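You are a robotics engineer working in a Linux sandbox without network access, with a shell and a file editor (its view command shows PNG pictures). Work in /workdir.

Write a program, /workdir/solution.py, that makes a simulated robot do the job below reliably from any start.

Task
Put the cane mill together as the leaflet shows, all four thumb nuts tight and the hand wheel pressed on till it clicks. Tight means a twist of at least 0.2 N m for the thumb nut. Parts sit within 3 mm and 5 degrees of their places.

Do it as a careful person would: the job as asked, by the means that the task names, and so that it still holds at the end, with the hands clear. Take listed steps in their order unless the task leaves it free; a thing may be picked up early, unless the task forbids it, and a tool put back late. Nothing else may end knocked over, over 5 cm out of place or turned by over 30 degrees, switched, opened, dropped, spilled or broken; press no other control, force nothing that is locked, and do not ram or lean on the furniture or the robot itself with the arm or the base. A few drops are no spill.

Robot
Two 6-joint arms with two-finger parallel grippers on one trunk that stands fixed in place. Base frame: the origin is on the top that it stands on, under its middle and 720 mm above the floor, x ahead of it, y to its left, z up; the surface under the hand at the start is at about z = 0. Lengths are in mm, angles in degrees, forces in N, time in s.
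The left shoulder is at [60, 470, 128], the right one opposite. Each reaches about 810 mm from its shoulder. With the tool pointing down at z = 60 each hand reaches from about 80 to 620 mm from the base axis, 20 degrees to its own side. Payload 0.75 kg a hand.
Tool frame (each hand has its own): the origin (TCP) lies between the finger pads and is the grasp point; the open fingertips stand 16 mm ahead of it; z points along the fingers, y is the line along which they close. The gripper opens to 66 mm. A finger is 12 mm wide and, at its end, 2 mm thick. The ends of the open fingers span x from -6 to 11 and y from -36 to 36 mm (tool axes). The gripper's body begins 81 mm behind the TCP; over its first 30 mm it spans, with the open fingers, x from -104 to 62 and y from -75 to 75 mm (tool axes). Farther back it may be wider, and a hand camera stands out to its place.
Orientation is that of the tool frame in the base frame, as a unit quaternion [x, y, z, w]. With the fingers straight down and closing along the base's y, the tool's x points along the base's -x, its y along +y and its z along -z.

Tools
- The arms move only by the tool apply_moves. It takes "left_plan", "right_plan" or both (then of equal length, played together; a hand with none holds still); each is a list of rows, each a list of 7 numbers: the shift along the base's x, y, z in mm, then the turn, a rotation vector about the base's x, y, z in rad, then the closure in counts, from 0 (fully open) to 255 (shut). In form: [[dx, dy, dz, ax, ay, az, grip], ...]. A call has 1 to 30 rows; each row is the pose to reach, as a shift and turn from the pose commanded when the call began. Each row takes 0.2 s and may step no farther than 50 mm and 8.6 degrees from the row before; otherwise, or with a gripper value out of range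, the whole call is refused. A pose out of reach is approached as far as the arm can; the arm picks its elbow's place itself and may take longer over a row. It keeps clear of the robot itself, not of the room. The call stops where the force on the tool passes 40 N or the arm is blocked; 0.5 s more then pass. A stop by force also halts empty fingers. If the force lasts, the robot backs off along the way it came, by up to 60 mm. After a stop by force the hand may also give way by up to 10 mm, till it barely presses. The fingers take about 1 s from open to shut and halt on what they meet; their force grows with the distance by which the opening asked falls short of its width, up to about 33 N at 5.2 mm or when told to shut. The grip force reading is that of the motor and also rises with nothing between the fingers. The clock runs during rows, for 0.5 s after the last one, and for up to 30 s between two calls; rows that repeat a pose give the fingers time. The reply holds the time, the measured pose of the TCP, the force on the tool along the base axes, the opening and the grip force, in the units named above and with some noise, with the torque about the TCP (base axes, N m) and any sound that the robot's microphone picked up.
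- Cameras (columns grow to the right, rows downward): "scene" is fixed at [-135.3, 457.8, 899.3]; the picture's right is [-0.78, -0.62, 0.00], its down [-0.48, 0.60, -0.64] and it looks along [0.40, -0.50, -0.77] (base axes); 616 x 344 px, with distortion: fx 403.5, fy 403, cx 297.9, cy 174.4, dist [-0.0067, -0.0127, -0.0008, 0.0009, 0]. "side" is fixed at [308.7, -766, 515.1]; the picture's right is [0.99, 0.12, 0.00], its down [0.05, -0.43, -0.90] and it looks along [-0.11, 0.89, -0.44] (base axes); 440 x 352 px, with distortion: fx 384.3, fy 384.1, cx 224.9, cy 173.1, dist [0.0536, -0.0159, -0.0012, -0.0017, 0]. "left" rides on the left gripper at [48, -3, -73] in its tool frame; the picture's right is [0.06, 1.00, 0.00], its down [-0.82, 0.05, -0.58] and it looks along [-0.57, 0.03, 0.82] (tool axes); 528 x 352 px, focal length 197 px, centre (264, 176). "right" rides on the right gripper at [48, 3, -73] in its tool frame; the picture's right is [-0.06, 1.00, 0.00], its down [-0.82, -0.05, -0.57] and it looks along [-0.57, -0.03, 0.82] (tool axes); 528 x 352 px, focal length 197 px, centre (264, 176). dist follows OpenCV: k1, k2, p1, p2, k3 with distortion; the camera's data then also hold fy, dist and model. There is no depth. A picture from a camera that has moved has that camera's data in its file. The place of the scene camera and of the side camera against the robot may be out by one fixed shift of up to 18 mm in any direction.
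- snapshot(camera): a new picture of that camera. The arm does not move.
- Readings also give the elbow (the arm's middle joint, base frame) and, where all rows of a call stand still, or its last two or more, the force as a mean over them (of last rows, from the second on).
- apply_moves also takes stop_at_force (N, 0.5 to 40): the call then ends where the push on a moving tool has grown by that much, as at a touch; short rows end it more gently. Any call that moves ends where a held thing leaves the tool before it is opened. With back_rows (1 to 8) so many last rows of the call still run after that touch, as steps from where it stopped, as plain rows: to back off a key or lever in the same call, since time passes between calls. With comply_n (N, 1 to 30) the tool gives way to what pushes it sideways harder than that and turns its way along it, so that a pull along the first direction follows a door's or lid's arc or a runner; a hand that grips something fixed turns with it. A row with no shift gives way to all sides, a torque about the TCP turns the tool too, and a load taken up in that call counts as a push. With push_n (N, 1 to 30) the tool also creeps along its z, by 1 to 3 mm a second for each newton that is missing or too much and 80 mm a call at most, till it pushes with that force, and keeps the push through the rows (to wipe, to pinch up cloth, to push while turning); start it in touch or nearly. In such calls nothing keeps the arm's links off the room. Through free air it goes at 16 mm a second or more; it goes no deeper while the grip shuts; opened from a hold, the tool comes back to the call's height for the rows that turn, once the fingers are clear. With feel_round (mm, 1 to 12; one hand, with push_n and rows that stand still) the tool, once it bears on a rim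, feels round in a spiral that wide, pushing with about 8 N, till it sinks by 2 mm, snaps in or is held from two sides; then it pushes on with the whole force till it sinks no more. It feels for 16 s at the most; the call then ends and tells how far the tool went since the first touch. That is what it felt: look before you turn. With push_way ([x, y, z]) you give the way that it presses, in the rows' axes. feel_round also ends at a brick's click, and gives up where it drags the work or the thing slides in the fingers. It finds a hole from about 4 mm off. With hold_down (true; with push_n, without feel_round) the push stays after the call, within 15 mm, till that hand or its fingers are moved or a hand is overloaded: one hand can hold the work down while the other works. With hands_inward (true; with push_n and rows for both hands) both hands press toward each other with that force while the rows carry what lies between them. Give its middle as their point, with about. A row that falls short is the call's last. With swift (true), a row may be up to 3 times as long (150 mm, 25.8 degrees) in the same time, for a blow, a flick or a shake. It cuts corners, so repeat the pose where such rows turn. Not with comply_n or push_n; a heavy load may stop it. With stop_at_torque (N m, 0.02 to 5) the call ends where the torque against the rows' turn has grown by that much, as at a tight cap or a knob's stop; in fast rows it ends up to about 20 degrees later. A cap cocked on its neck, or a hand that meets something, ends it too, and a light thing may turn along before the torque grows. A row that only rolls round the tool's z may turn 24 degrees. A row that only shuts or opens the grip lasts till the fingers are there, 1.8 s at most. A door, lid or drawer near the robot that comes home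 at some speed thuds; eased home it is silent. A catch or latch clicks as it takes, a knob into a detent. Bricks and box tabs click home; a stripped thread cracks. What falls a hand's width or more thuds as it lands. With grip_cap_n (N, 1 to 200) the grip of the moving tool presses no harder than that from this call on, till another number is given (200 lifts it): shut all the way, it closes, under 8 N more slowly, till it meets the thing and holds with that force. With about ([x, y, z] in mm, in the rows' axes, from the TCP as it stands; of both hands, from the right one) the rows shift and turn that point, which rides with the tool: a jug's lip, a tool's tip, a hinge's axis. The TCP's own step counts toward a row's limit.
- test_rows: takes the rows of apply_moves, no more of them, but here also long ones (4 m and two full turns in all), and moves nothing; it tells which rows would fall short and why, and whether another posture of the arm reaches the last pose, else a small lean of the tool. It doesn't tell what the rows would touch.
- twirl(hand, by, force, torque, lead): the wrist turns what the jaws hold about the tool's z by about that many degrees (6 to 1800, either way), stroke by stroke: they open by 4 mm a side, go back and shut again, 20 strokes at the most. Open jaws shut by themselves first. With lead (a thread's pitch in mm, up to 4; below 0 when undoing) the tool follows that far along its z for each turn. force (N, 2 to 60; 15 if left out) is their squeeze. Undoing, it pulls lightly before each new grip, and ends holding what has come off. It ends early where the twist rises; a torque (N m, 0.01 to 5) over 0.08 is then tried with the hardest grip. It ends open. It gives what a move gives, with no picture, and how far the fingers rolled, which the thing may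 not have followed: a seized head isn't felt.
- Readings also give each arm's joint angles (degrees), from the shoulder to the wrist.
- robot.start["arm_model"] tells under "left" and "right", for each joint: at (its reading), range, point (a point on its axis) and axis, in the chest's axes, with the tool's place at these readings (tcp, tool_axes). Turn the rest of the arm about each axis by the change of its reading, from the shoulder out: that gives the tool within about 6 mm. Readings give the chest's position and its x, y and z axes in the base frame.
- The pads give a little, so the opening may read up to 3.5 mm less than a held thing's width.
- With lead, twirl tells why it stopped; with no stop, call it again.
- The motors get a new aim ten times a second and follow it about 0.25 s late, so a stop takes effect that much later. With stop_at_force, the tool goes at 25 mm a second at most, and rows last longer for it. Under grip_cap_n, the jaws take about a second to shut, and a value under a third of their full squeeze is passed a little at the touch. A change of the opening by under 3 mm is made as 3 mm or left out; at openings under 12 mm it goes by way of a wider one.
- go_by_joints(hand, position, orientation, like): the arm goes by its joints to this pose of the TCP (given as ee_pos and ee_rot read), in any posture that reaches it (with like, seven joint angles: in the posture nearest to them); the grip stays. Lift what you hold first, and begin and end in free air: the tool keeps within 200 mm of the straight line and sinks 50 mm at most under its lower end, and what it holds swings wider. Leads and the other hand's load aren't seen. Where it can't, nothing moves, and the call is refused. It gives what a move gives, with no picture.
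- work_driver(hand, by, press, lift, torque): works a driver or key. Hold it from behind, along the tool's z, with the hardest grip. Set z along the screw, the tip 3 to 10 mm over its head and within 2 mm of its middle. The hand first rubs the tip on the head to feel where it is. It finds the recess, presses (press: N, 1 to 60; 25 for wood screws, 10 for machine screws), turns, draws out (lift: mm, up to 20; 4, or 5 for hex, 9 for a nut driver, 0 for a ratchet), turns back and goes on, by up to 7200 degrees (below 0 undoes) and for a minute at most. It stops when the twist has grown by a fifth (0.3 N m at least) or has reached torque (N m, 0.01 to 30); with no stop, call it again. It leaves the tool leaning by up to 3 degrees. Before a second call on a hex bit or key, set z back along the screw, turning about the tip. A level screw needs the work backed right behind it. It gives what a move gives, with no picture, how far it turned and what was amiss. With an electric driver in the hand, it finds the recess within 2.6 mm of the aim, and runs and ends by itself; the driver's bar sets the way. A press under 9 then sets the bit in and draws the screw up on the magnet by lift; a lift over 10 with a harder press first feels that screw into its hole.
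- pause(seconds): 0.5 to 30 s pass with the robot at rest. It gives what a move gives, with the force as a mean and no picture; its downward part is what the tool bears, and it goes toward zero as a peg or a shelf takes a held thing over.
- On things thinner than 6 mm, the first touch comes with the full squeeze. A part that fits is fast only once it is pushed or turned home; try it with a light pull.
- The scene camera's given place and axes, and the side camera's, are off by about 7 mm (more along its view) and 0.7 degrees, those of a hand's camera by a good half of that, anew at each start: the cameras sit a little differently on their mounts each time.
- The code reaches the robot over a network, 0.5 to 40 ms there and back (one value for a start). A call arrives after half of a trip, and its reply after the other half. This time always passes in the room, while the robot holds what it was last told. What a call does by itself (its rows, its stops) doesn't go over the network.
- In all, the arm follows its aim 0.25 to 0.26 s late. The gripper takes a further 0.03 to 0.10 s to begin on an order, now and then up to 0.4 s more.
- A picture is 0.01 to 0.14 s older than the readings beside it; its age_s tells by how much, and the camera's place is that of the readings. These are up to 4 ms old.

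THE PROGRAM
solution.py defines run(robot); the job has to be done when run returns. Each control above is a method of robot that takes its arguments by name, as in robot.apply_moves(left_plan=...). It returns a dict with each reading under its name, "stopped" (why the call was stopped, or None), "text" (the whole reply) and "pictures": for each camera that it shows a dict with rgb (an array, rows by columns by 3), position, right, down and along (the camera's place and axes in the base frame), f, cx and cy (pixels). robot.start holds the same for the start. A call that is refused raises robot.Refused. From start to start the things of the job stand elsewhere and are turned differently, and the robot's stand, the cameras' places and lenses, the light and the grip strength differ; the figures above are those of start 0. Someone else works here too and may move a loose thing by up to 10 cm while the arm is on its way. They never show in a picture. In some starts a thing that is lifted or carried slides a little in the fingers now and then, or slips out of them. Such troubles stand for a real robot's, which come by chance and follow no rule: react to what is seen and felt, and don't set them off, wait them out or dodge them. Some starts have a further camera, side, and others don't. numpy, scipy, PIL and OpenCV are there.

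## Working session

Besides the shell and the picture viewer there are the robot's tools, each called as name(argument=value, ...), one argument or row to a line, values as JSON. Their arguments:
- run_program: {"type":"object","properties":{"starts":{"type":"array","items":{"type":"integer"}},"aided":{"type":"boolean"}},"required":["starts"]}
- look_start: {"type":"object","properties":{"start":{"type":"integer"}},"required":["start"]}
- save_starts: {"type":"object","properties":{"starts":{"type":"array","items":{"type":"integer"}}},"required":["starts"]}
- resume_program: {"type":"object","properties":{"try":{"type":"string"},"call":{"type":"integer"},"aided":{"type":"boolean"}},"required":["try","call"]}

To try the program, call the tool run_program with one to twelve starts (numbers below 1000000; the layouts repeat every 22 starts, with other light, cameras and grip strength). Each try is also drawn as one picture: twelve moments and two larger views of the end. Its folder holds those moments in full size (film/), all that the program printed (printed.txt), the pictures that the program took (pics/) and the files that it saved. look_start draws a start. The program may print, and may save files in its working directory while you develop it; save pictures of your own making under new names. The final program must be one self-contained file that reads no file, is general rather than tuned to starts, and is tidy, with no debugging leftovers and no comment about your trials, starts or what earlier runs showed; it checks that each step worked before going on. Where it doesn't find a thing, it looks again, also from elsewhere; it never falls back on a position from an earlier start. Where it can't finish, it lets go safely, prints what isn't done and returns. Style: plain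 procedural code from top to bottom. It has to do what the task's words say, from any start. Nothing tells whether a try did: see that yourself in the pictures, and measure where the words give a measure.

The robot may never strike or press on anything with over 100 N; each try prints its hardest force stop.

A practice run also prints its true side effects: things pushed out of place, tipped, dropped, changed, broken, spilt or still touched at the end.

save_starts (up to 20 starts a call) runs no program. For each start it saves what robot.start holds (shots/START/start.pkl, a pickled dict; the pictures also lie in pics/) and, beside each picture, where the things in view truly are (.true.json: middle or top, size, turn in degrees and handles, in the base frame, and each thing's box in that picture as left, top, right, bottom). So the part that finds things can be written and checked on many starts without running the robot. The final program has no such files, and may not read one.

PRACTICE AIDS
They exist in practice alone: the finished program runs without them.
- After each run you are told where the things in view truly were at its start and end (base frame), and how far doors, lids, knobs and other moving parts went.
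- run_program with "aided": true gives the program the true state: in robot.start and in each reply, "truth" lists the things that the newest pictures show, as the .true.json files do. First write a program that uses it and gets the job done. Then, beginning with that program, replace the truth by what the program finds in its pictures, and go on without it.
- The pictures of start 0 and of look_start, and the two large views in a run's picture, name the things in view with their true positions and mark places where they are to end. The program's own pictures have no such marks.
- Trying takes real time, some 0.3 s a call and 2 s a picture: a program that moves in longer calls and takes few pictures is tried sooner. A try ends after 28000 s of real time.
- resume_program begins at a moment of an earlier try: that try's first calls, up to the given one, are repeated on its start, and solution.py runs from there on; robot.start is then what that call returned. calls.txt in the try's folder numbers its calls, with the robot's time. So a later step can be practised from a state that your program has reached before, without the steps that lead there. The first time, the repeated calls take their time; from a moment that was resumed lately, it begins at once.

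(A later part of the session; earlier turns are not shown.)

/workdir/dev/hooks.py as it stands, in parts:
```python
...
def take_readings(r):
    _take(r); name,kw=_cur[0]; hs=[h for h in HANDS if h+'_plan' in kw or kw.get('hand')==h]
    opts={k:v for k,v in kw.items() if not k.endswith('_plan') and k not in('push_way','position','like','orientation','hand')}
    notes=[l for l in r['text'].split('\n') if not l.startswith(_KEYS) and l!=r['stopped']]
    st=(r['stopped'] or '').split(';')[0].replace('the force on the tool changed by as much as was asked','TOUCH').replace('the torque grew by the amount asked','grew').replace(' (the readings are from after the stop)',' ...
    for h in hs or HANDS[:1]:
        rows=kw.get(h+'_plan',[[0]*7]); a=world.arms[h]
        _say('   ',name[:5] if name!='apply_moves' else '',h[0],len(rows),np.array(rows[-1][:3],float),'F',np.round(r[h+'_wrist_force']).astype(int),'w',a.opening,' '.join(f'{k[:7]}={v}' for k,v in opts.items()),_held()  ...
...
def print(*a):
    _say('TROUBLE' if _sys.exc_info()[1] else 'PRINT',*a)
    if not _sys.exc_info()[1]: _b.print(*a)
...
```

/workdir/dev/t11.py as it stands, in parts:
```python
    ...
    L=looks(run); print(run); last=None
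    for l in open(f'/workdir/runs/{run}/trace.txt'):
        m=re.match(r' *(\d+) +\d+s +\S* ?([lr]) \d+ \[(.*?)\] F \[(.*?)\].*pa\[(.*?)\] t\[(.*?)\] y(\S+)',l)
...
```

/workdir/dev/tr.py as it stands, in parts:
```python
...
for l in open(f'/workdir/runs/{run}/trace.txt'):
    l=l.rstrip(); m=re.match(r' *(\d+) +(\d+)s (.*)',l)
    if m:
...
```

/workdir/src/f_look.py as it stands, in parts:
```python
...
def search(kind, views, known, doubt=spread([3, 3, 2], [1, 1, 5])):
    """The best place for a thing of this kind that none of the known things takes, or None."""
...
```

run_program(
  starts=[1,3,4,5,6,7,9,10],
)

```text
start 1: the program ran to its end; ended at 1422 s after 1045 calls; force stops 2, the hardest at 40 N; side effects: none; picture: runs/034_start1/film.png
truly, at the start (base frame, mm): cane mill frame middle [254.0, -5.0, 93.0], turned -88.0 degrees; short roller middle [92.0, 217.0, 35.0], turned 2.0 degrees; long roller middle [166.0, 218.0, 35.0], turned 2.0 degrees; juice pan middle [279.0, 156.0, 24.0], turned -88.0 degrees; nylon block middle [279.0, 286.0, 33.0], turned -88.0 degrees; brass saddle middle [289.0, -156.0, 24.0], turned -88.0 degrees; nylon block middle [281.0, 231.0, 33.0], turned -88.0 degrees; brass saddle middle [154.0, -160.0, 24.0], turned -88.0 degrees; mill cover middle [295.0, -259.0, 23.0], turned -88.0 degrees; thumb nut middle [109.0, 80.0, 20.0], turned -88.0 degrees; thumb nut middle [111.0, 20.0, 20.0], turned -88.0 degrees; thumb nut middle [113.0, -39.0, 20.0], turned -88.0 degrees; thumb nut middle [115.0, -99.0, 20.0], turned -88.0 degrees; hand wheel middle [152.0, -265.0, 41.0], turned -88.0 degrees; cane mill leaflet middle [502.0, -3.0, 333.0], turned -93.0 degrees; cane mill board middle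 [209.0, -6.0, 12.0], turned -88.0 degrees
truly, at the end (base frame, mm): cane mill frame middle [254.0, -5.0, 93.0], turned -88.0 degrees; short roller middle [254.0, 1.0, 86.0], turned 2.0 degrees; long roller middle [254.0, -12.0, 128.0], turned 2.0 degrees; juice pan middle [253.0, -5.0, 44.0], turned -88.0 degrees; nylon block middle [252.0, 35.0, 108.0], turned -89.0 degrees; brass saddle middle [252.0, 34.0, 141.0], turned 92.0 degrees; nylon block middle [255.0, -45.0, 108.0], turned 92.0 degrees; brass saddle middle [255.0, -45.0, 141.0], turned -88.0 degrees; mill cover middle [254.0, -6.0, 164.0], turned -88.0 degrees; thumb nut middle [226.0, 34.0, 165.0], turned -116.0 degrees; thumb nut middle [280.0, 36.0, 165.0], turned 39.0 degrees; thumb nut middle [228.0, -46.0, 165.0], turned -55.0 degrees; thumb nut middle [282.0, -44.0, 165.0], turned 50.0 degrees; hand wheel middle [257.0, -93.0, 127.0], turned 2.0 degrees; cane mill board middle [209.0, -6.0, 12.0], turned -88.0 degrees

start 3: the program ran to its end; ended at 1623 s after 1080 calls; force stops 1, the hardest at 41 N; side effects: none; picture: runs/034_start3/film.png
truly, at the start (base frame, mm): cane mill frame middle [260.0, 9.0, 93.0], turned -86.0 degrees; short roller middle [91.0, 225.0, 35.0], turned 4.0 degrees; long roller middle [165.0, 228.0, 35.0], turned 4.0 degrees; juice pan middle [279.0, 170.0, 24.0], turned -86.0 degrees; nylon block middle [275.0, 300.0, 33.0], turned -86.0 degrees; brass saddle middle [300.0, -141.0, 24.0], turned -86.0 degrees; nylon block middle [279.0, 246.0, 33.0], turned -86.0 degrees; brass saddle middle [165.0, -150.0, 24.0], turned -86.0 degrees; mill cover middle [310.0, -244.0, 23.0], turned -86.0 degrees; thumb nut middle [112.0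, 89.0, 20.0], turned -86.0 degrees; thumb nut middle [116.0, 29.0, 20.0], turned -86.0 degrees; thumb nut middle [120.0, -31.0, 20.0], turned -86.0 degrees; thumb nut middle [124.0, -91.0, 20.0], turned -86.0 degrees; hand wheel middle [167.0, -255.0, 41.0], turned -86.0 degrees; cane mill leaflet middle [511.0, 37.0, 333.0], turned -90.0 degrees; cane mill board middle [215.0, 6.0, 12.0], turned -86.0 degrees
truly, at the end (base frame, mm): cane mill frame middle [259.0, 9.0, 93.0], turned -87.0 degrees; short roller middle [258.0, 15.0, 86.0], turned 3.0 degrees; long roller middle [259.0, 3.0, 128.0], turned 3.0 degrees; juice pan middle [258.0, 9.0, 44.0], turned -86.0 degrees; nylon block middle [256.0, 50.0, 108.0], turned 93.0 degrees; brass saddle middle [257.0, 50.0, 141.0], turned -87.0 degrees; nylon block middle [261.0, -30.0, 108.0], turned -87.0 degrees; brass saddle middle [261.0, -32.0, 141.0], turned -87.0 degrees; mill cover middle [259.0, 8.0, 164.0], turned -87.0 degrees; thumb nut middle [230.0, 47.0, 165.0], turned -148.0 degrees; thumb nut middle [284.0, 50.0, 165.0], turned 63.0 degrees; thumb nut middle [234.0, -33.0, 165.0], turned -109.0 degrees; thumb nut middle [288.0, -29.0, 165.0], turned 142.0 degrees; hand wheel middle [262.0, -77.0, 128.0], turned -177.0 degrees; cane mill board middle [215.0, 6.0, 12.0], turned -86.0 degrees; cane mill leaflet middle [511.0, 37.0, 333.0], turned -90.0 degrees

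start 4: the program ran to its end; ended at 1390 s after 1000 calls; force stops 0; side effects: none; picture: runs/034_start4/film.png
truly, at the start (base frame, mm): cane mill frame middle [259.0, -30.0, 93.0], turned -89.0 degrees; short roller middle [100.0, 194.0, 35.0], turned 1.0 degrees; long roller middle [174.0, 194.0, 35.0], turned 1.0 degrees; juice pan middle [285.0, 130.0, 24.0], turned -89.0 degrees; nylon block middle [288.0, 261.0, 33.0], turned -89.0 degrees; brass saddle middle [292.0, -181.0, 24.0], turned -89.0 degrees; nylon block middle [289.0, 206.0, 33.0], turned -89.0 degrees; brass saddle middle [157.0, -184.0, 24.0], turned -89.0 degrees; mill cover middle [297.0, -284.0, 23.0], turned -89.0 degrees; thumb nut middle [115.0, 57.0, 20.0], turned -89.0 degrees; thumb nut middle [116.0, -3.0, 20.0], turned -89.0 degrees; thumb nut middle [118.0, -63.0, 20.0], turned -89.0 degrees; thumb nut middle [119.0, -123.0, 20.0], turned -89.0 degrees; hand wheel middle [154.0, -289.0, 41.0], turned -89.0 degrees; cane mill leaflet middle [496.0, 18.0, 333.0], turned -90.0 degrees; cane mill board middle [214.0, -31.0, 12.0], turned -89.0 degrees
truly, at the end (base frame, mm): cane mill frame middle [259.0, -30.0, 93.0], turned -89.0 degrees; short roller middle [258.0, -24.0, 86.0], turned 1.0 degrees; long roller middle [259.0, -37.0, 128.0], turned 1.0 degrees; juice pan middle [259.0, -30.0, 44.0], turned -89.0 degrees; nylon block middle [257.0, 10.0, 108.0], turned -89.0 degrees; brass saddle middle [257.0, 9.0, 141.0], turned 91.0 degrees; nylon block middle [259.0, -71.0, 108.0], turned -89.0 degrees; brass saddle middle [259.0, -71.0, 141.0], turned -89.0 degrees; mill cover middle [258.0, -31.0, 164.0], turned -89.0 degrees; thumb nut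 middle [231.0, 9.0, 165.0], turned 10.0 degrees; thumb nut middle [285.0, 10.0, 165.0], turned -54.0 degrees; thumb nut middle [232.0, -71.0, 165.0], turned 159.0 degrees; thumb nut middle [286.0, -70.0, 165.0], turned 28.0 degrees; hand wheel middle [261.0, -118.0, 129.0], turned 1.0 degrees; cane mill board middle [214.0, -31.0, 12.0], turned -89.0 degrees

start 5: the program ran to its end; ended at 1375 s after 966 calls; force stops 0; side effects: none; picture: runs/034_start5/film.png
truly, at the start (base frame, mm): cane mill frame middle [255.0, 32.0, 93.0], turned -89.0 degrees; short roller middle [98.0, 257.0, 35.0], turned 1.0 degrees; long roller middle [172.0, 256.0, 35.0], turned 1.0 degrees; juice pan middle [283.0, 192.0, 24.0], turned -89.0 degrees; nylon block middle [286.0, 322.0, 33.0], turned -89.0 degrees; brass saddle middle [287.0, -120.0, 24.0], turned -89.0 degrees; nylon block middle [287.0, 267.0, 33.0], turned -89.0 degrees; brass saddle middle [152.0, -121.0, 24.0], turned -89.0 degrees; mill cover middle [292.0, -223.0, 23.0], turned -89.0 degrees; thumb nut middle [112.0, 120.0, 20.0], turned -89.0 degrees; thumb nut middle [113.0, 60.0, 20.0], turned -89.0 degrees; thumb nut middle [114.0, 0.0, 20.0], turned -89.0 degrees; thumb nut middle [115.0, -60.0, 20.0], turned -89.0 degrees; hand wheel middle [149.0, -226.0, 41.0], turned -89.0 degrees; cane mill leaflet middle [500.0, 12.0, 333.0], turned -88.0 degrees; cane mill board middle [210.0, 31.0, 12.0], turned -89.0 degrees
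truly, at the end (base frame, mm): cane mill frame middle [254.0, 31.0, 93.0], turned -90.0 degrees; short roller middle [254.0, 36.0, 86.0], turned 0.0 degrees; long roller middle [253.0, 24.0, 128.0], turned 0.0 degrees; juice pan middle [253.0, 32.0, 44.0], turned -90.0 degrees; nylon block middle [254.0, 72.0, 108.0], turned -90.0 degrees; brass saddle middle [254.0, 71.0, 141.0], turned -91.0 degrees; nylon block middle [254.0, -9.0, 108.0], turned 90.0 degrees; brass saddle middle [253.0, -10.0, 141.0], turned 89.0 degrees; mill cover middle [255.0, 30.0, 164.0], turned -90.0 degrees; thumb nut middle [227.0, 71.0, 165.0], turned 152.0 degrees; thumb nut middle [281.0, 71.0, 165.0], turned 44.0 degrees; thumb nut middle [227.0, -9.0, 165.0], turned -137.0 degrees; thumb nut middle [281.0, -9.0, 165.0], turned -151.0 degrees; hand wheel middle [252.0, -56.0, 128.0], turned 180.0 degrees; cane mill board middle [210.0, 32.0, 12.0], turned -89.0 degrees

start 6: the program ran to its end; ended at 1459 s after 1072 calls; force stops 4, the hardest at 40 N; side effects: none; picture: runs/034_start6/film.png
truly, at the start (base frame, mm): cane mill frame middle [259.0, 11.0, 93.0], turned -89.0 degrees; short roller middle [101.0, 236.0, 35.0], turned 1.0 degrees; long roller middle [175.0, 236.0, 35.0], turned 1.0 degrees; juice pan middle [286.0, 172.0, 24.0], turned -89.0 degrees; nylon block middle [289.0, 302.0, 33.0], turned -89.0 degrees; brass saddle middle [291.0, -140.0, 24.0], turned -89.0 degrees; nylon block middle [290.0, 247.0, 33.0], turned -89.0 degrees; brass saddle middle [156.0, -142.0, 24.0], turned -89.0 degrees; mill cover middle [295.0, -243.0, 23.0], turned -89.0 degrees; thumb nut middle [115.0, 99.0, 20.0], turned -89.0 degrees;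 thumb nut middle [116.0, 39.0, 20.0], turned -89.0 degrees; thumb nut middle [117.0, -21.0, 20.0], turned -89.0 degrees; thumb nut middle [118.0, -81.0, 20.0], turned -89.0 degrees; hand wheel middle [152.0, -247.0, 41.0], turned -89.0 degrees; cane mill leaflet middle [501.0, 20.0, 333.0], turned -93.0 degrees; cane mill board middle [214.0, 11.0, 12.0], turned -89.0 degrees
truly, at the end (base frame, mm): cane mill frame middle [259.0, 12.0, 93.0], turned -89.0 degrees; short roller middle [258.0, 17.0, 86.0], turned 1.0 degrees; long roller middle [259.0, 6.0, 128.0], turned 1.0 degrees; juice pan middle [258.0, 12.0, 44.0], turned -89.0 degrees; nylon block middle [258.0, 52.0, 108.0], turned 91.0 degrees; brass saddle middle [258.0, 52.0, 141.0], turned -89.0 degrees; nylon block middle [259.0, -28.0, 108.0], turned -89.0 degrees; brass saddle middle [260.0, -29.0, 141.0], turned 90.0 degrees; mill cover middle [258.0, 11.0, 164.0], turned -89.0 degrees; thumb nut middle [231.0, 51.0, 165.0], turned -152.0 degrees; thumb nut middle [285.0, 52.0, 165.0], turned 50.0 degrees; thumb nut middle [232.0, -29.0, 165.0], turned 171.0 degrees; thumb nut middle [286.0, -28.0, 165.0], turned -144.0 degrees; hand wheel middle [261.0, -74.0, 129.0], turned 1.0 degrees; cane mill board middle [214.0, 11.0, 12.0], turned -89.0 degrees

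start 7: the program ran to its end; ended at 1483 s after 1129 calls; force stops 3, the hardest at 42 N; side effects: none; picture: runs/034_start7/film.png
truly, at the start (base frame, mm): cane mill frame middle [267.0, -31.0, 93.0], turned -90.0 degrees; short roller middle [111.0, 195.0, 35.0], turned 0.0 degrees; long roller middle [185.0, 194.0, 35.0], turned 0.0 degrees; juice pan middle [296.0, 129.0, 24.0], turned -90.0 degrees; nylon block middle [300.0, 259.0, 33.0], turned -90.0 degrees; brass saddle middle [298.0, -183.0, 24.0], turned -90.0 degrees; nylon block middle [301.0, 204.0, 33.0], turned -90.0 degrees; brass saddle middle [163.0, -184.0, 24.0], turned -90.0 degrees; mill cover middle [301.0, -286.0, 23.0], turned -90.0 degrees; thumb nut middle [124.0, 58.0, 20.0], turned -90.0 degrees; thumb nut middle [125.0, -2.0, 20.0], turned -90.0 degrees; thumb nut middle [125.0, -62.0, 20.0], turned -90.0 degrees; thumb nut middle [125.0, -122.0, 20.0], turned -90.0 degrees; hand wheel middle [158.0, -289.0, 41.0], turned -90.0 degrees; cane mill leaflet middle [499.0, 24.0, 333.0], turned -87.0 degrees; cane mill board middle [222.0, -32.0, 12.0], turned -90.0 degrees
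truly, at the end (base frame, mm): cane mill frame middle [267.0, -31.0, 93.0], turned -90.0 degrees; short roller middle [267.0, -25.0, 86.0], turned 0.0 degrees; long roller middle [267.0, -41.0, 128.0], turned 0.0 degrees; juice pan middle [266.0, -32.0, 44.0], turned -90.0 degrees; nylon block middle [267.0, 10.0, 108.0], turned -90.0 degrees; brass saddle middle [266.0, 9.0, 141.0], turned -90.0 degrees; nylon block middle [267.0, -71.0, 108.0], turned -90.0 degrees; brass saddle middle [267.0, -72.0, 141.0], turned 91.0 degrees; mill cover middle [266.0, -31.0, 164.0], turned -91.0 degrees; thumb nut middle [240.0, 9.0, 165.0], turned -81.0 degrees; thumb nut middle [294.0, 9.0, 165.0], turned -85.0 degrees; thumb nut middle [240.0, -71.0, 165.0], turned 101.0 degrees; thumb nut middle [294.0, -71.0, 165.0], turned 32.0 degrees; hand wheel middle [266.0, -121.0, 128.0], turned -180.0 degrees; cane mill board middle [222.0, -31.0, 12.0], turned -90.0 degrees

start 9: the program ran to its end; ended at 1558 s after 1249 calls; force stops 7, the hardest at 42 N; side effects: mill upper is still touched; mill wheel is still touched; picture: runs/034_start9/film.png
truly, at the start (base frame, mm): cane mill frame middle [262.0, -13.0, 93.0], turned -86.0 degrees; short roller middle [93.0, 203.0, 35.0], turned 4.0 degrees; long roller middle [167.0, 206.0, 35.0], turned 4.0 degrees; juice pan middle [282.0, 148.0, 24.0], turned -86.0 degrees; nylon block middle [278.0, 278.0, 33.0], turned -86.0 degrees; brass saddle middle [302.0, -163.0, 24.0], turned -86.0 degrees; nylon block middle [282.0, 224.0, 33.0], turned -86.0 degrees; brass saddle middle [168.0, -172.0, 24.0], turned -86.0 degrees; mill cover middle [312.0, -266.0, 23.0], turned -86.0 degrees; thumb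 nut middle [115.0, 67.0, 20.0], turned -86.0 degrees; thumb nut middle [119.0, 7.0, 20.0], turned -86.0 degrees; thumb nut middle [123.0, -53.0, 20.0], turned -86.0 degrees; thumb nut middle [127.0, -113.0, 20.0], turned -86.0 degrees; hand wheel middle [170.0, -277.0, 41.0], turned -86.0 degrees; cane mill leaflet middle [492.0, 31.0, 333.0], turned -91.0 degrees; cane mill board middle [217.0, -16.0, 12.0], turned -86.0 degrees
truly, at the end (base frame, mm): cane mill frame middle [263.0, -13.0, 93.0], turned -86.0 degrees; short roller middle [262.0, -9.0, 86.0], turned 4.0 degrees; long roller middle [264.0, -25.0, 128.0], turned 4.0 degrees; juice pan middle [261.0, -12.0, 44.0], turned -87.0 degrees; nylon block middle [260.0, 27.0, 108.0], turned -86.0 degrees; brass saddle middle [261.0, 27.0, 141.0], turned 94.0 degrees; nylon block middle [266.0, -53.0, 108.0], turned -86.0 degrees; brass saddle middle [266.0, -54.0, 141.0], turned -86.0 degrees; mill cover middle [264.0, -12.0, 164.0], turned -86.0 degrees; thumb nut middle [233.0, 25.0, 165.0], turned 36.0 degrees; thumb nut middle [287.0, 28.0, 165.0], turned -178.0 degrees; thumb nut middle [238.0, -55.0, 165.0], turned -124.0 degrees; thumb nut middle [292.0, -52.0, 165.0], turned 126.0 degrees; hand wheel middle [268.0, -106.0, 128.0], turned -176.0 degrees; cane mill board middle [218.0, -16.0, 12.0], turned -86.0 degrees; cane mill leaflet middle [492.0, 31.0, 333.0], turned -91.0 degrees

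start 10: the program ran to its end; ended at 279 s after 118 calls; force stops 0; side effects: none; picture: runs/034_start10/film.png
truly, at the start (base frame, mm): cane mill frame middle [268.0, 28.0, 93.0], turned -88.0 degrees; short roller middle [104.0, 249.0, 35.0], turned 2.0 degrees; long roller middle [178.0, 250.0, 35.0], turned 2.0 degrees; juice pan middle [291.0, 190.0, 24.0], turned -88.0 degrees; nylon block middle [291.0, 320.0, 33.0], turned -88.0 degrees; brass saddle middle [304.0, -122.0, 24.0], turned -88.0 degrees; nylon block middle [293.0, 265.0, 33.0], turned -88.0 degrees; brass saddle middle [169.0, -128.0, 24.0], turned -88.0 degrees; mill cover middle [311.0, -225.0, 23.0], turned -88.0 degrees; thumb nut middle [122.0, 112.0, 20.0], turned -88.0 degrees; thumb nut middle [125.0, 52.0, 20.0], turned -88.0 degrees; thumb nut middle [127.0, -8.0, 20.0], turned -88.0 degrees; thumb nut middle [130.0, -67.0, 20.0], turned -88.0 degrees; hand wheel middle [168.0, -232.0, 41.0], turned -88.0 degrees; cane mill leaflet middle [510.0, 16.0, 333.0], turned -89.0 degrees; cane mill board middle [223.0, 27.0, 12.0], turned -88.0 degrees
truly, at the end (base frame, mm): cane mill frame middle [268.0, 28.0, 93.0], turned -88.0 degrees; short roller middle [104.0, 249.0, 35.0], turned 2.0 degrees; long roller middle [178.0, 250.0, 35.0], turned 2.0 degrees; juice pan middle [291.0, 190.0, 24.0], turned -88.0 degrees; nylon block middle [291.0, 320.0, 33.0], turned -88.0 degrees; brass saddle middle [304.0, -122.0, 24.0], turned -88.0 degrees; nylon block middle [293.0, 265.0, 33.0], turned -88.0 degrees; brass saddle middle [169.0, -128.0, 24.0], turned -88.0 degrees; mill cover middle [311.0, -225.0, 23.0], turned -88.0 degrees; thumb nut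 middle [122.0, 112.0, 20.0], turned -88.0 degrees; thumb nut middle [125.0, 52.0, 20.0], turned -88.0 degrees; thumb nut middle [127.0, -8.0, 20.0], turned -88.0 degrees; thumb nut middle [130.0, -67.0, 20.0], turned -88.0 degrees; hand wheel middle [168.0, -232.0, 41.0], turned -88.0 degrees; cane mill board middle [223.0, 27.0, 12.0], turned -88.0 degrees; cane mill leaflet middle [510.0, 16.0, 333.0], turned -89.0 degrees
```

```bash
cd /workdir/dev; cat > rep.py <<'E'
# rep.py RUNPREFIX... : troubles in short
import sys,re,glob
for pre in sys.argv[1:]:
  for d in sorted(glob.glob(f'/workdir/runs/{pre}*')):
    out=[]; step=''; tw=[]; fr=None; first=True; last=''; wheel=''
    for l in open(d+'/trace.txt'):
        m=re.match(r' *(\d+) +(\d+)s (.*)',l)
        if not m: continue
        n,b=m[1],re.sub(r' +',' ',m[3]).strip()
        if b.startswith('STEP'): step=' '.join(b.split()[1:]).replace('thumb ','').replace('fit ','').replace('fit_wheel hand ','')
        elif b.startswith('PLAN_STROKES'): first=True; tw.append('|')
        elif b.startswith('TWIST'):
            v=float(b.split()[-1])
            if first: fr=v; first=False
            else: tw.append(f'{100*(v-fr):.0f}')
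        elif b.startswith(('TROUBLE','ERROR','PRINT','FIND_AGAIN')):
            t=b.replace('TROUBLE ','').replace(' (the readings are from after the stop)','').replace('the force on the tool passed its limit','LIMIT').replace('stopped in ','')[:150]
            out.append(n if t==last else f'{n} {t}'); last=t
        elif 'heard' in b: out.append(f"{n} {step}:{b.split('heard:')[1][:30]}") if not out or not out[-1].startswith(n+' ') else 0
        elif b.startswith('LET_GO') and ' wheel ' in b: wheel=re.search(r'\[.*?\]',b)[0]
    print(d.split('/')[-1],f'{n} calls {m[2]}s twist',' '.join(tw).replace('| ','|').replace(' |','|'),'wheel',wheel)
    print('   ','; '.join(out))
E
python3 rep.py 034
```

```text
034_start1 1045 calls 1167s twist |30|28|33|21 35|24|21 22|39|44 wheel [ -0.2 -58.1 116.4]
    145 right block: the right hand finds no free path; 461 thumb nut 2: a pose is out of reach; 968 wheel: snap; 968 hand wheel: row 5 (left hand): LIMIT at 40 N; 977 wheel: pop; 997 hand wheel: row 4 (left hand): LIMIT at 40 N; 1026 wheel: snap
034_start10 118 calls 340s twist  wheel 
    118 ERROR RuntimeError('the block is nowhere to be seen') ['run:1731', 'run:1639', 'survey:1237', 'locate:1217', 'need:351']
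034_start3 1080 calls 1300s twist |24|29|33|33|36|30|31|22 20 31 wheel 
    946 wheel: snap; 946 hand wheel: row 5 (left hand): LIMIT at 41 N; 955 hand wheel: the wheel slipped out of the fingers; 1060 hand wheel: the wheel is nowhere to be seen; 1065 hand wheel: no hand can take the wheel; 1070; 1074 hand wheel: a pose is out of reach; 1077; 1080; 1080 ERROR RuntimeError("the hand wheel can't be finished") ['run:1731', 'run:1640', 'assemble:1645', 'carry_out:1712', 'carry_out:1626']
034_start4 1000 calls 1158s twist |13 31|29|30|48|17 31|29|20 31|41 wheel [ -0.3 -58.4 116.6]
    983 wheel: snap
034_start5 966 calls 1167s twist |34|39|31|24|16 30|25|27|42 wheel [ -0.7 -58.3 117.6]
    947 wheel: snap
034_start6 1072 calls 1270s twist |39|31|31|29|33|22 31|29|35 wheel [ -0.3 -57.8 116. ]
    942 hand wheel: row 4 (left hand): LIMIT at 40 N; 971 hand wheel: row 6 (left hand): LIMIT at 40 N; 999 wheel: snap; 999 hand wheel: row 5 (left hand): LIMIT at 40 N; 1007 wheel: pop; 1027; 1055 wheel: snap
034_start7 1129 calls 1286s twist |23|22|43|26|21 24|34|18 41|38 wheel [ 0.4 -60.2 116.6]
    1017 wheel: snap; 1017 hand wheel: row 5 (left hand): LIMIT at 40 N; 1026 wheel: pop; 1047 wheel: snap; 1047 hand wheel: row 4 (left hand): LIMIT at 42 N; 1055 wheel: pop; 1078 wheel: snap; 1078 hand wheel: row 5 (left hand): LIMIT at 40 N; 1086 wheel: pop; 1110 wheel: snap
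034_start9 1249 calls 1340s twist |37|23|47|25|27|36|34|25 wheel 
    64 juice pan: the pan doesn't go down; 107 short roller: the fingers missed the short roller; 120; 133; 146; 159; 395 cover: the cover isn't seen where it should be; 407 FIND_AGAIN 9.6s cover [ 285.1 -214. 12. ] [ 8.6 -200.7 0. ] t[-0. 0.] y-2.1; 578 thumb nut 2: the nut doesn't go on; 1037 hand wheel: a pose is out of reach; 1065 hand wheel: row 6 (left hand): LIMIT at 40 N; 1094 hand wheel: row 4 (left hand): LIMIT at 40 N; 1123; 1161 wheel: snap; 1161 hand wheel: row 5 (left hand): LIMIT at 40 N; 1170 wheel: pop; 1191 hand wheel: row 4 (left hand): LIMIT at 42 N; 1219 hand wheel: row 5 (left hand): LIMIT at 40 N; 1249 hand wheel: row 4 (left hand): LIMIT at 41 N; 1249 ERROR RuntimeError("the hand wheel can't be finished") ['run:1731', 'run:1640', 'assemble:1645', 'carry_out:1712', 'carry_out:1626']
```

```bash
cd /workdir; wc -l src/*.py; cat src/k_nuts.py src/l_run.py
```

```text
   74 src/a_geo.py
   40 src/b_kin.py
  201 src/c_shapes.py
  170 src/d_belief.py
  158 src/e_vision.py
  190 src/f_look.py
  197 src/g_move.py
  104 src/h_plan.py
   94 src/i_find.py
  214 src/j_task.py
  131 src/k_nuts.py
   53 src/l_run.py
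 1626 total
# ---------------------------------------------------------------- the thumb nuts

NUT_OPENING, NUT_GRIP_HEIGHT, TIGHT = 39.0, 18.5, 0.2


def spindle(arm):
    return np.degrees(joints_now(arm)[5])


def over_nut(arm, step, angle, height=0.0):
    """The tool's pose upright on the nut's axis, with the last joint at that angle."""
    z = np.clip(on_frame(step.thing)[2, 3], COVER_TOP, STUD_TOP) + NUT_GRIP_HEIGHT + height
    tool = where(world.frame) @ shift(*step.seat[:2, 3], z) @ DOWN
    return tool @ spin(Z, angle - np.degrees(joints_at(arm, tool)[5]))


def plan_strokes(step):
    """The hand that best turns the nut, and the widest span of its last joint that has room."""
    arm = min(world.arms.values(), key=lambda arm: strain_along(arm, over_nut(arm, step, 0), 30 * Z))
    others, spans = obstacles(but=step.thing), [[]]
    for angle in range(-150, 151, 10):
        if np.isfinite(crowding(arm, over_nut(arm, step, angle), 10 * Z, NUT_OPENING, others)):
            spans[-1].append(angle)
        else:
            spans.append([])
    span = max(spans, key=len)
    need(len(span) > 6, "there is no room to turn the nut")
    return arm, span[0], span[-1]


def grip_nut(arm, step, angle):
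    """Turns the open fingers to that angle, centres them on the nut and shuts them."""
    roll(arm, angle - spindle(arm))
    loosen(step.thing, spread([0.5, 0.5, 1.0], 1))
    look(arm, step.thing)
    home_in(arm, over_nut(arm, step, spindle(arm)), 2.0, 2.0, tries=6)
    set_opening(arm, 0)
    need(22 < arm.opening < 28, "the fingers missed the nut")


def twist(arm, steps, enough=np.inf):
    """Turns on in small steps until the wrist bears enough torque. Tells how much it bore, with its own friction."""
    torques = [0.0, 0.0]
    while len(torques) < 2 + steps and min(torques[-2:]) < enough:
        roll(arm, 3)
        torques.append(-np.dot(world.reply[arm.hand + "_moment"], arm.reading[:3, 2]))
    return np.convolve(torques, [0.5, 0.5]).max()


def tighten(step):
    """Runs the nut down stroke by stroke, then nips it up and measures the twist that it takes."""
    arm, first, last = plan_strokes(step)
    use(arm)
    set_opening(arm, NUT_OPENING)
    travel(arm, over_nut(arm, step, first, 35))
    aim_afresh(arm)
    friction = twist(arm, 4)
    confirm(arm, step.thing)
    home_in(arm, over_nut(arm, step, spindle(arm), 14), 2.5, 2.0, tries=4)
    torque, seated = 0.0, on_frame(step.thing)[2, 3] < COVER_TOP + 2.5
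    for count in range(6 + 5400 // (last - first)):
        grip_nut(arm, step, first + (count % 3 * 7 if seated else 0))
        torque = twist(arm, 7, friction + TIGHT + 0.06) - friction if seated else 0.0
        if torque < 0.07:
            angle, low = spindle(arm), on_frame(step.thing)[2, 3] < COVER_TOP + 3.5
            seated = not roll(arm, last - angle, PITCH * (last - angle) / 360, 11 if low else 20, stop_at_torque=0.15)
            step.thing.local = shift(0, 0, -PITCH * (spindle(arm) - angle) / 360) @ step.thing.local
        set_opening(arm, NUT_OPENING)
        if torque > TIGHT + 0.02:
            break
    retreat(arm, 35 * Z)
    look(arm, step.thing)
    need(torque > TIGHT + 0.02, "the nut doesn't get tight")
    need(on_frame(step.thing)[2, 3] < COVER_TOP + 3.5, "the nut binds before it is down")


# ---------------------------------------------------------------- the hand wheel

GEAR_FACE = 62.4


def back_roller(arm):
    """Sets the shut fingertips against the gear at the long roller's far end."""
    def behind(distance, angle):
        end = on_frame(LONG_ROLLER.thing)[1, 3] + GEAR_FACE
        return where(world.frame) @ shift(0, end + distance, 117) @ spin(X, 90) @ spin(Z, angle) @ shift(-PINCH[0], 0, -16)

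    away, others = -45 * way_out(WHEEL), obstacles(arm)
    angle = min(range(0, 360, 15), key=lambda angle: strain_along(arm, behind(13, angle), away * [1, 1, 0])
                + crowding(arm, behind(13, angle), away, 0, others))
    set_opening(arm, 40)
    travel(arm, behind(50, angle))
    look(arm, LONG_ROLLER.thing)
    set_opening(arm, 0)
    home_in(arm, behind(15, angle), 3, tries=4)
    home_in(arm, behind(2, angle), 3, tries=4)


def squeeze_wheel(step):
    """Slides the wheel onto the long roller and squeezes it between the two hands until it clicks."""
    arm = step.thing.parent
    other = next(other for other in world.arms.values() if other is not arm)
    enter(step)
    back_roller(other)
    for force in (6, 16, 24, 27, 30, 30):
        if not step.clicked:
            rows = {hand + "_plan": [[0, 0, 0, 0, 0, 0, 255]] * 8 for hand in HANDS}
            text = call("apply_moves", **rows, push_n=force, hands_inward=True)["text"]
            step.clicked = any(sound in text.partition("heard:")[2] for sound in ("snap", "click"))
    aim_afresh(other)
    aim_afresh(arm)
    retreat(other, -45 * way_out(step))
    need(step.clicked, "the wheel doesn't click home")


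def fit_wheel(step):
    """Presses the wheel on, and draws the long roller by it to the middle of its play."""
    if step.thing and step.thing.parent is world.frame:
        grasp(step.thing, step, ABOVE, way_out(step))
    elif not step.clicked:
        if not (step.thing and step.thing.parent):
            fetch(step)
        squeeze_wheel(step)
    step.arm, step.grip = step.thing.parent, step.thing.grip
    loosen(world.frame, resting_doubt("frame", 2, 1))
    look(step.arm)
    for _ in range(8):
        if abs(misfit(step)[0]) > 1:
            glide(step.arm, tool_for(step, 0))
    let_go(step.thing, world.frame, on_frame(step.thing), spread([1, 2, 1], 1.5), 50 * way_out(step))
    need(step.thing.seen and abs(misfit(step)[0]) < 2.4, "the wheel doesn't sit right")
# ---------------------------------------------------------------- the job

JOB = ([(fit, step) for step in (PAN, SHORT_ROLLER, *BLOCKS, LONG_ROLLER, *SADDLES, COVER)]
       + [(action, step) for step in NUTS for action in (fit, tighten)]
       + [(tighten, step) for step in NUTS] + [(fit_wheel, WHEEL)])


def recover(step):
    """Gets the hands clear of the work, and finds what has gone missing."""
    for arm in world.arms.values():
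        if apart(where(arm), rest_pose(arm))[0] < 40:
            continue
        aim_afresh(arm)
        if not held_by(arm):
            set_opening(arm, min(arm.opening + 12, 66))
            retreat(arm, -45 * where(arm)[:3, 2] if abs(where(arm)[2, 2]) < 0.4 else 45 * Z)
        elif misfit(step)[1] < 15 and misfit(step)[0] < step.entry + 10 and not step.clicked:
            retreat(arm, (step.entry + 16 - misfit(step)[0]) * way_out(step))
    for thing in [thing for thing in world.things if thing.lost]:
        find_again(thing)


def carry_out(action, step):
    for attempt in range(8):
        try:
            if attempt:
                recover(step)
            return action(step)
        except (RuntimeError, world.robot.Refused) as trouble:
            print(f"{step.name}: {str(trouble).split(';')[0]}")
    raise RuntimeError(f"the {step.name} can't be finished")


def run(robot):
    world.robot, world.reply = robot, robot.start
    for hand in HANDS:
        add_arm(hand, robot.start)
    for arm in world.arms.values():
        x, y, z = arm.reading[:3, 3]
        glide(arm, pose([min(x, 240), y, max(z, 250)], arm.reading[:3, :3]), 25)
    for arm in world.arms.values():
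        park(arm)
        aim_afresh(arm)
    survey()
    assemble()


def assemble():
    while JOB:
        carry_out(*JOB[0])
        JOB.pop(0)
    for arm in world.arms.values():
        park(arm)
```

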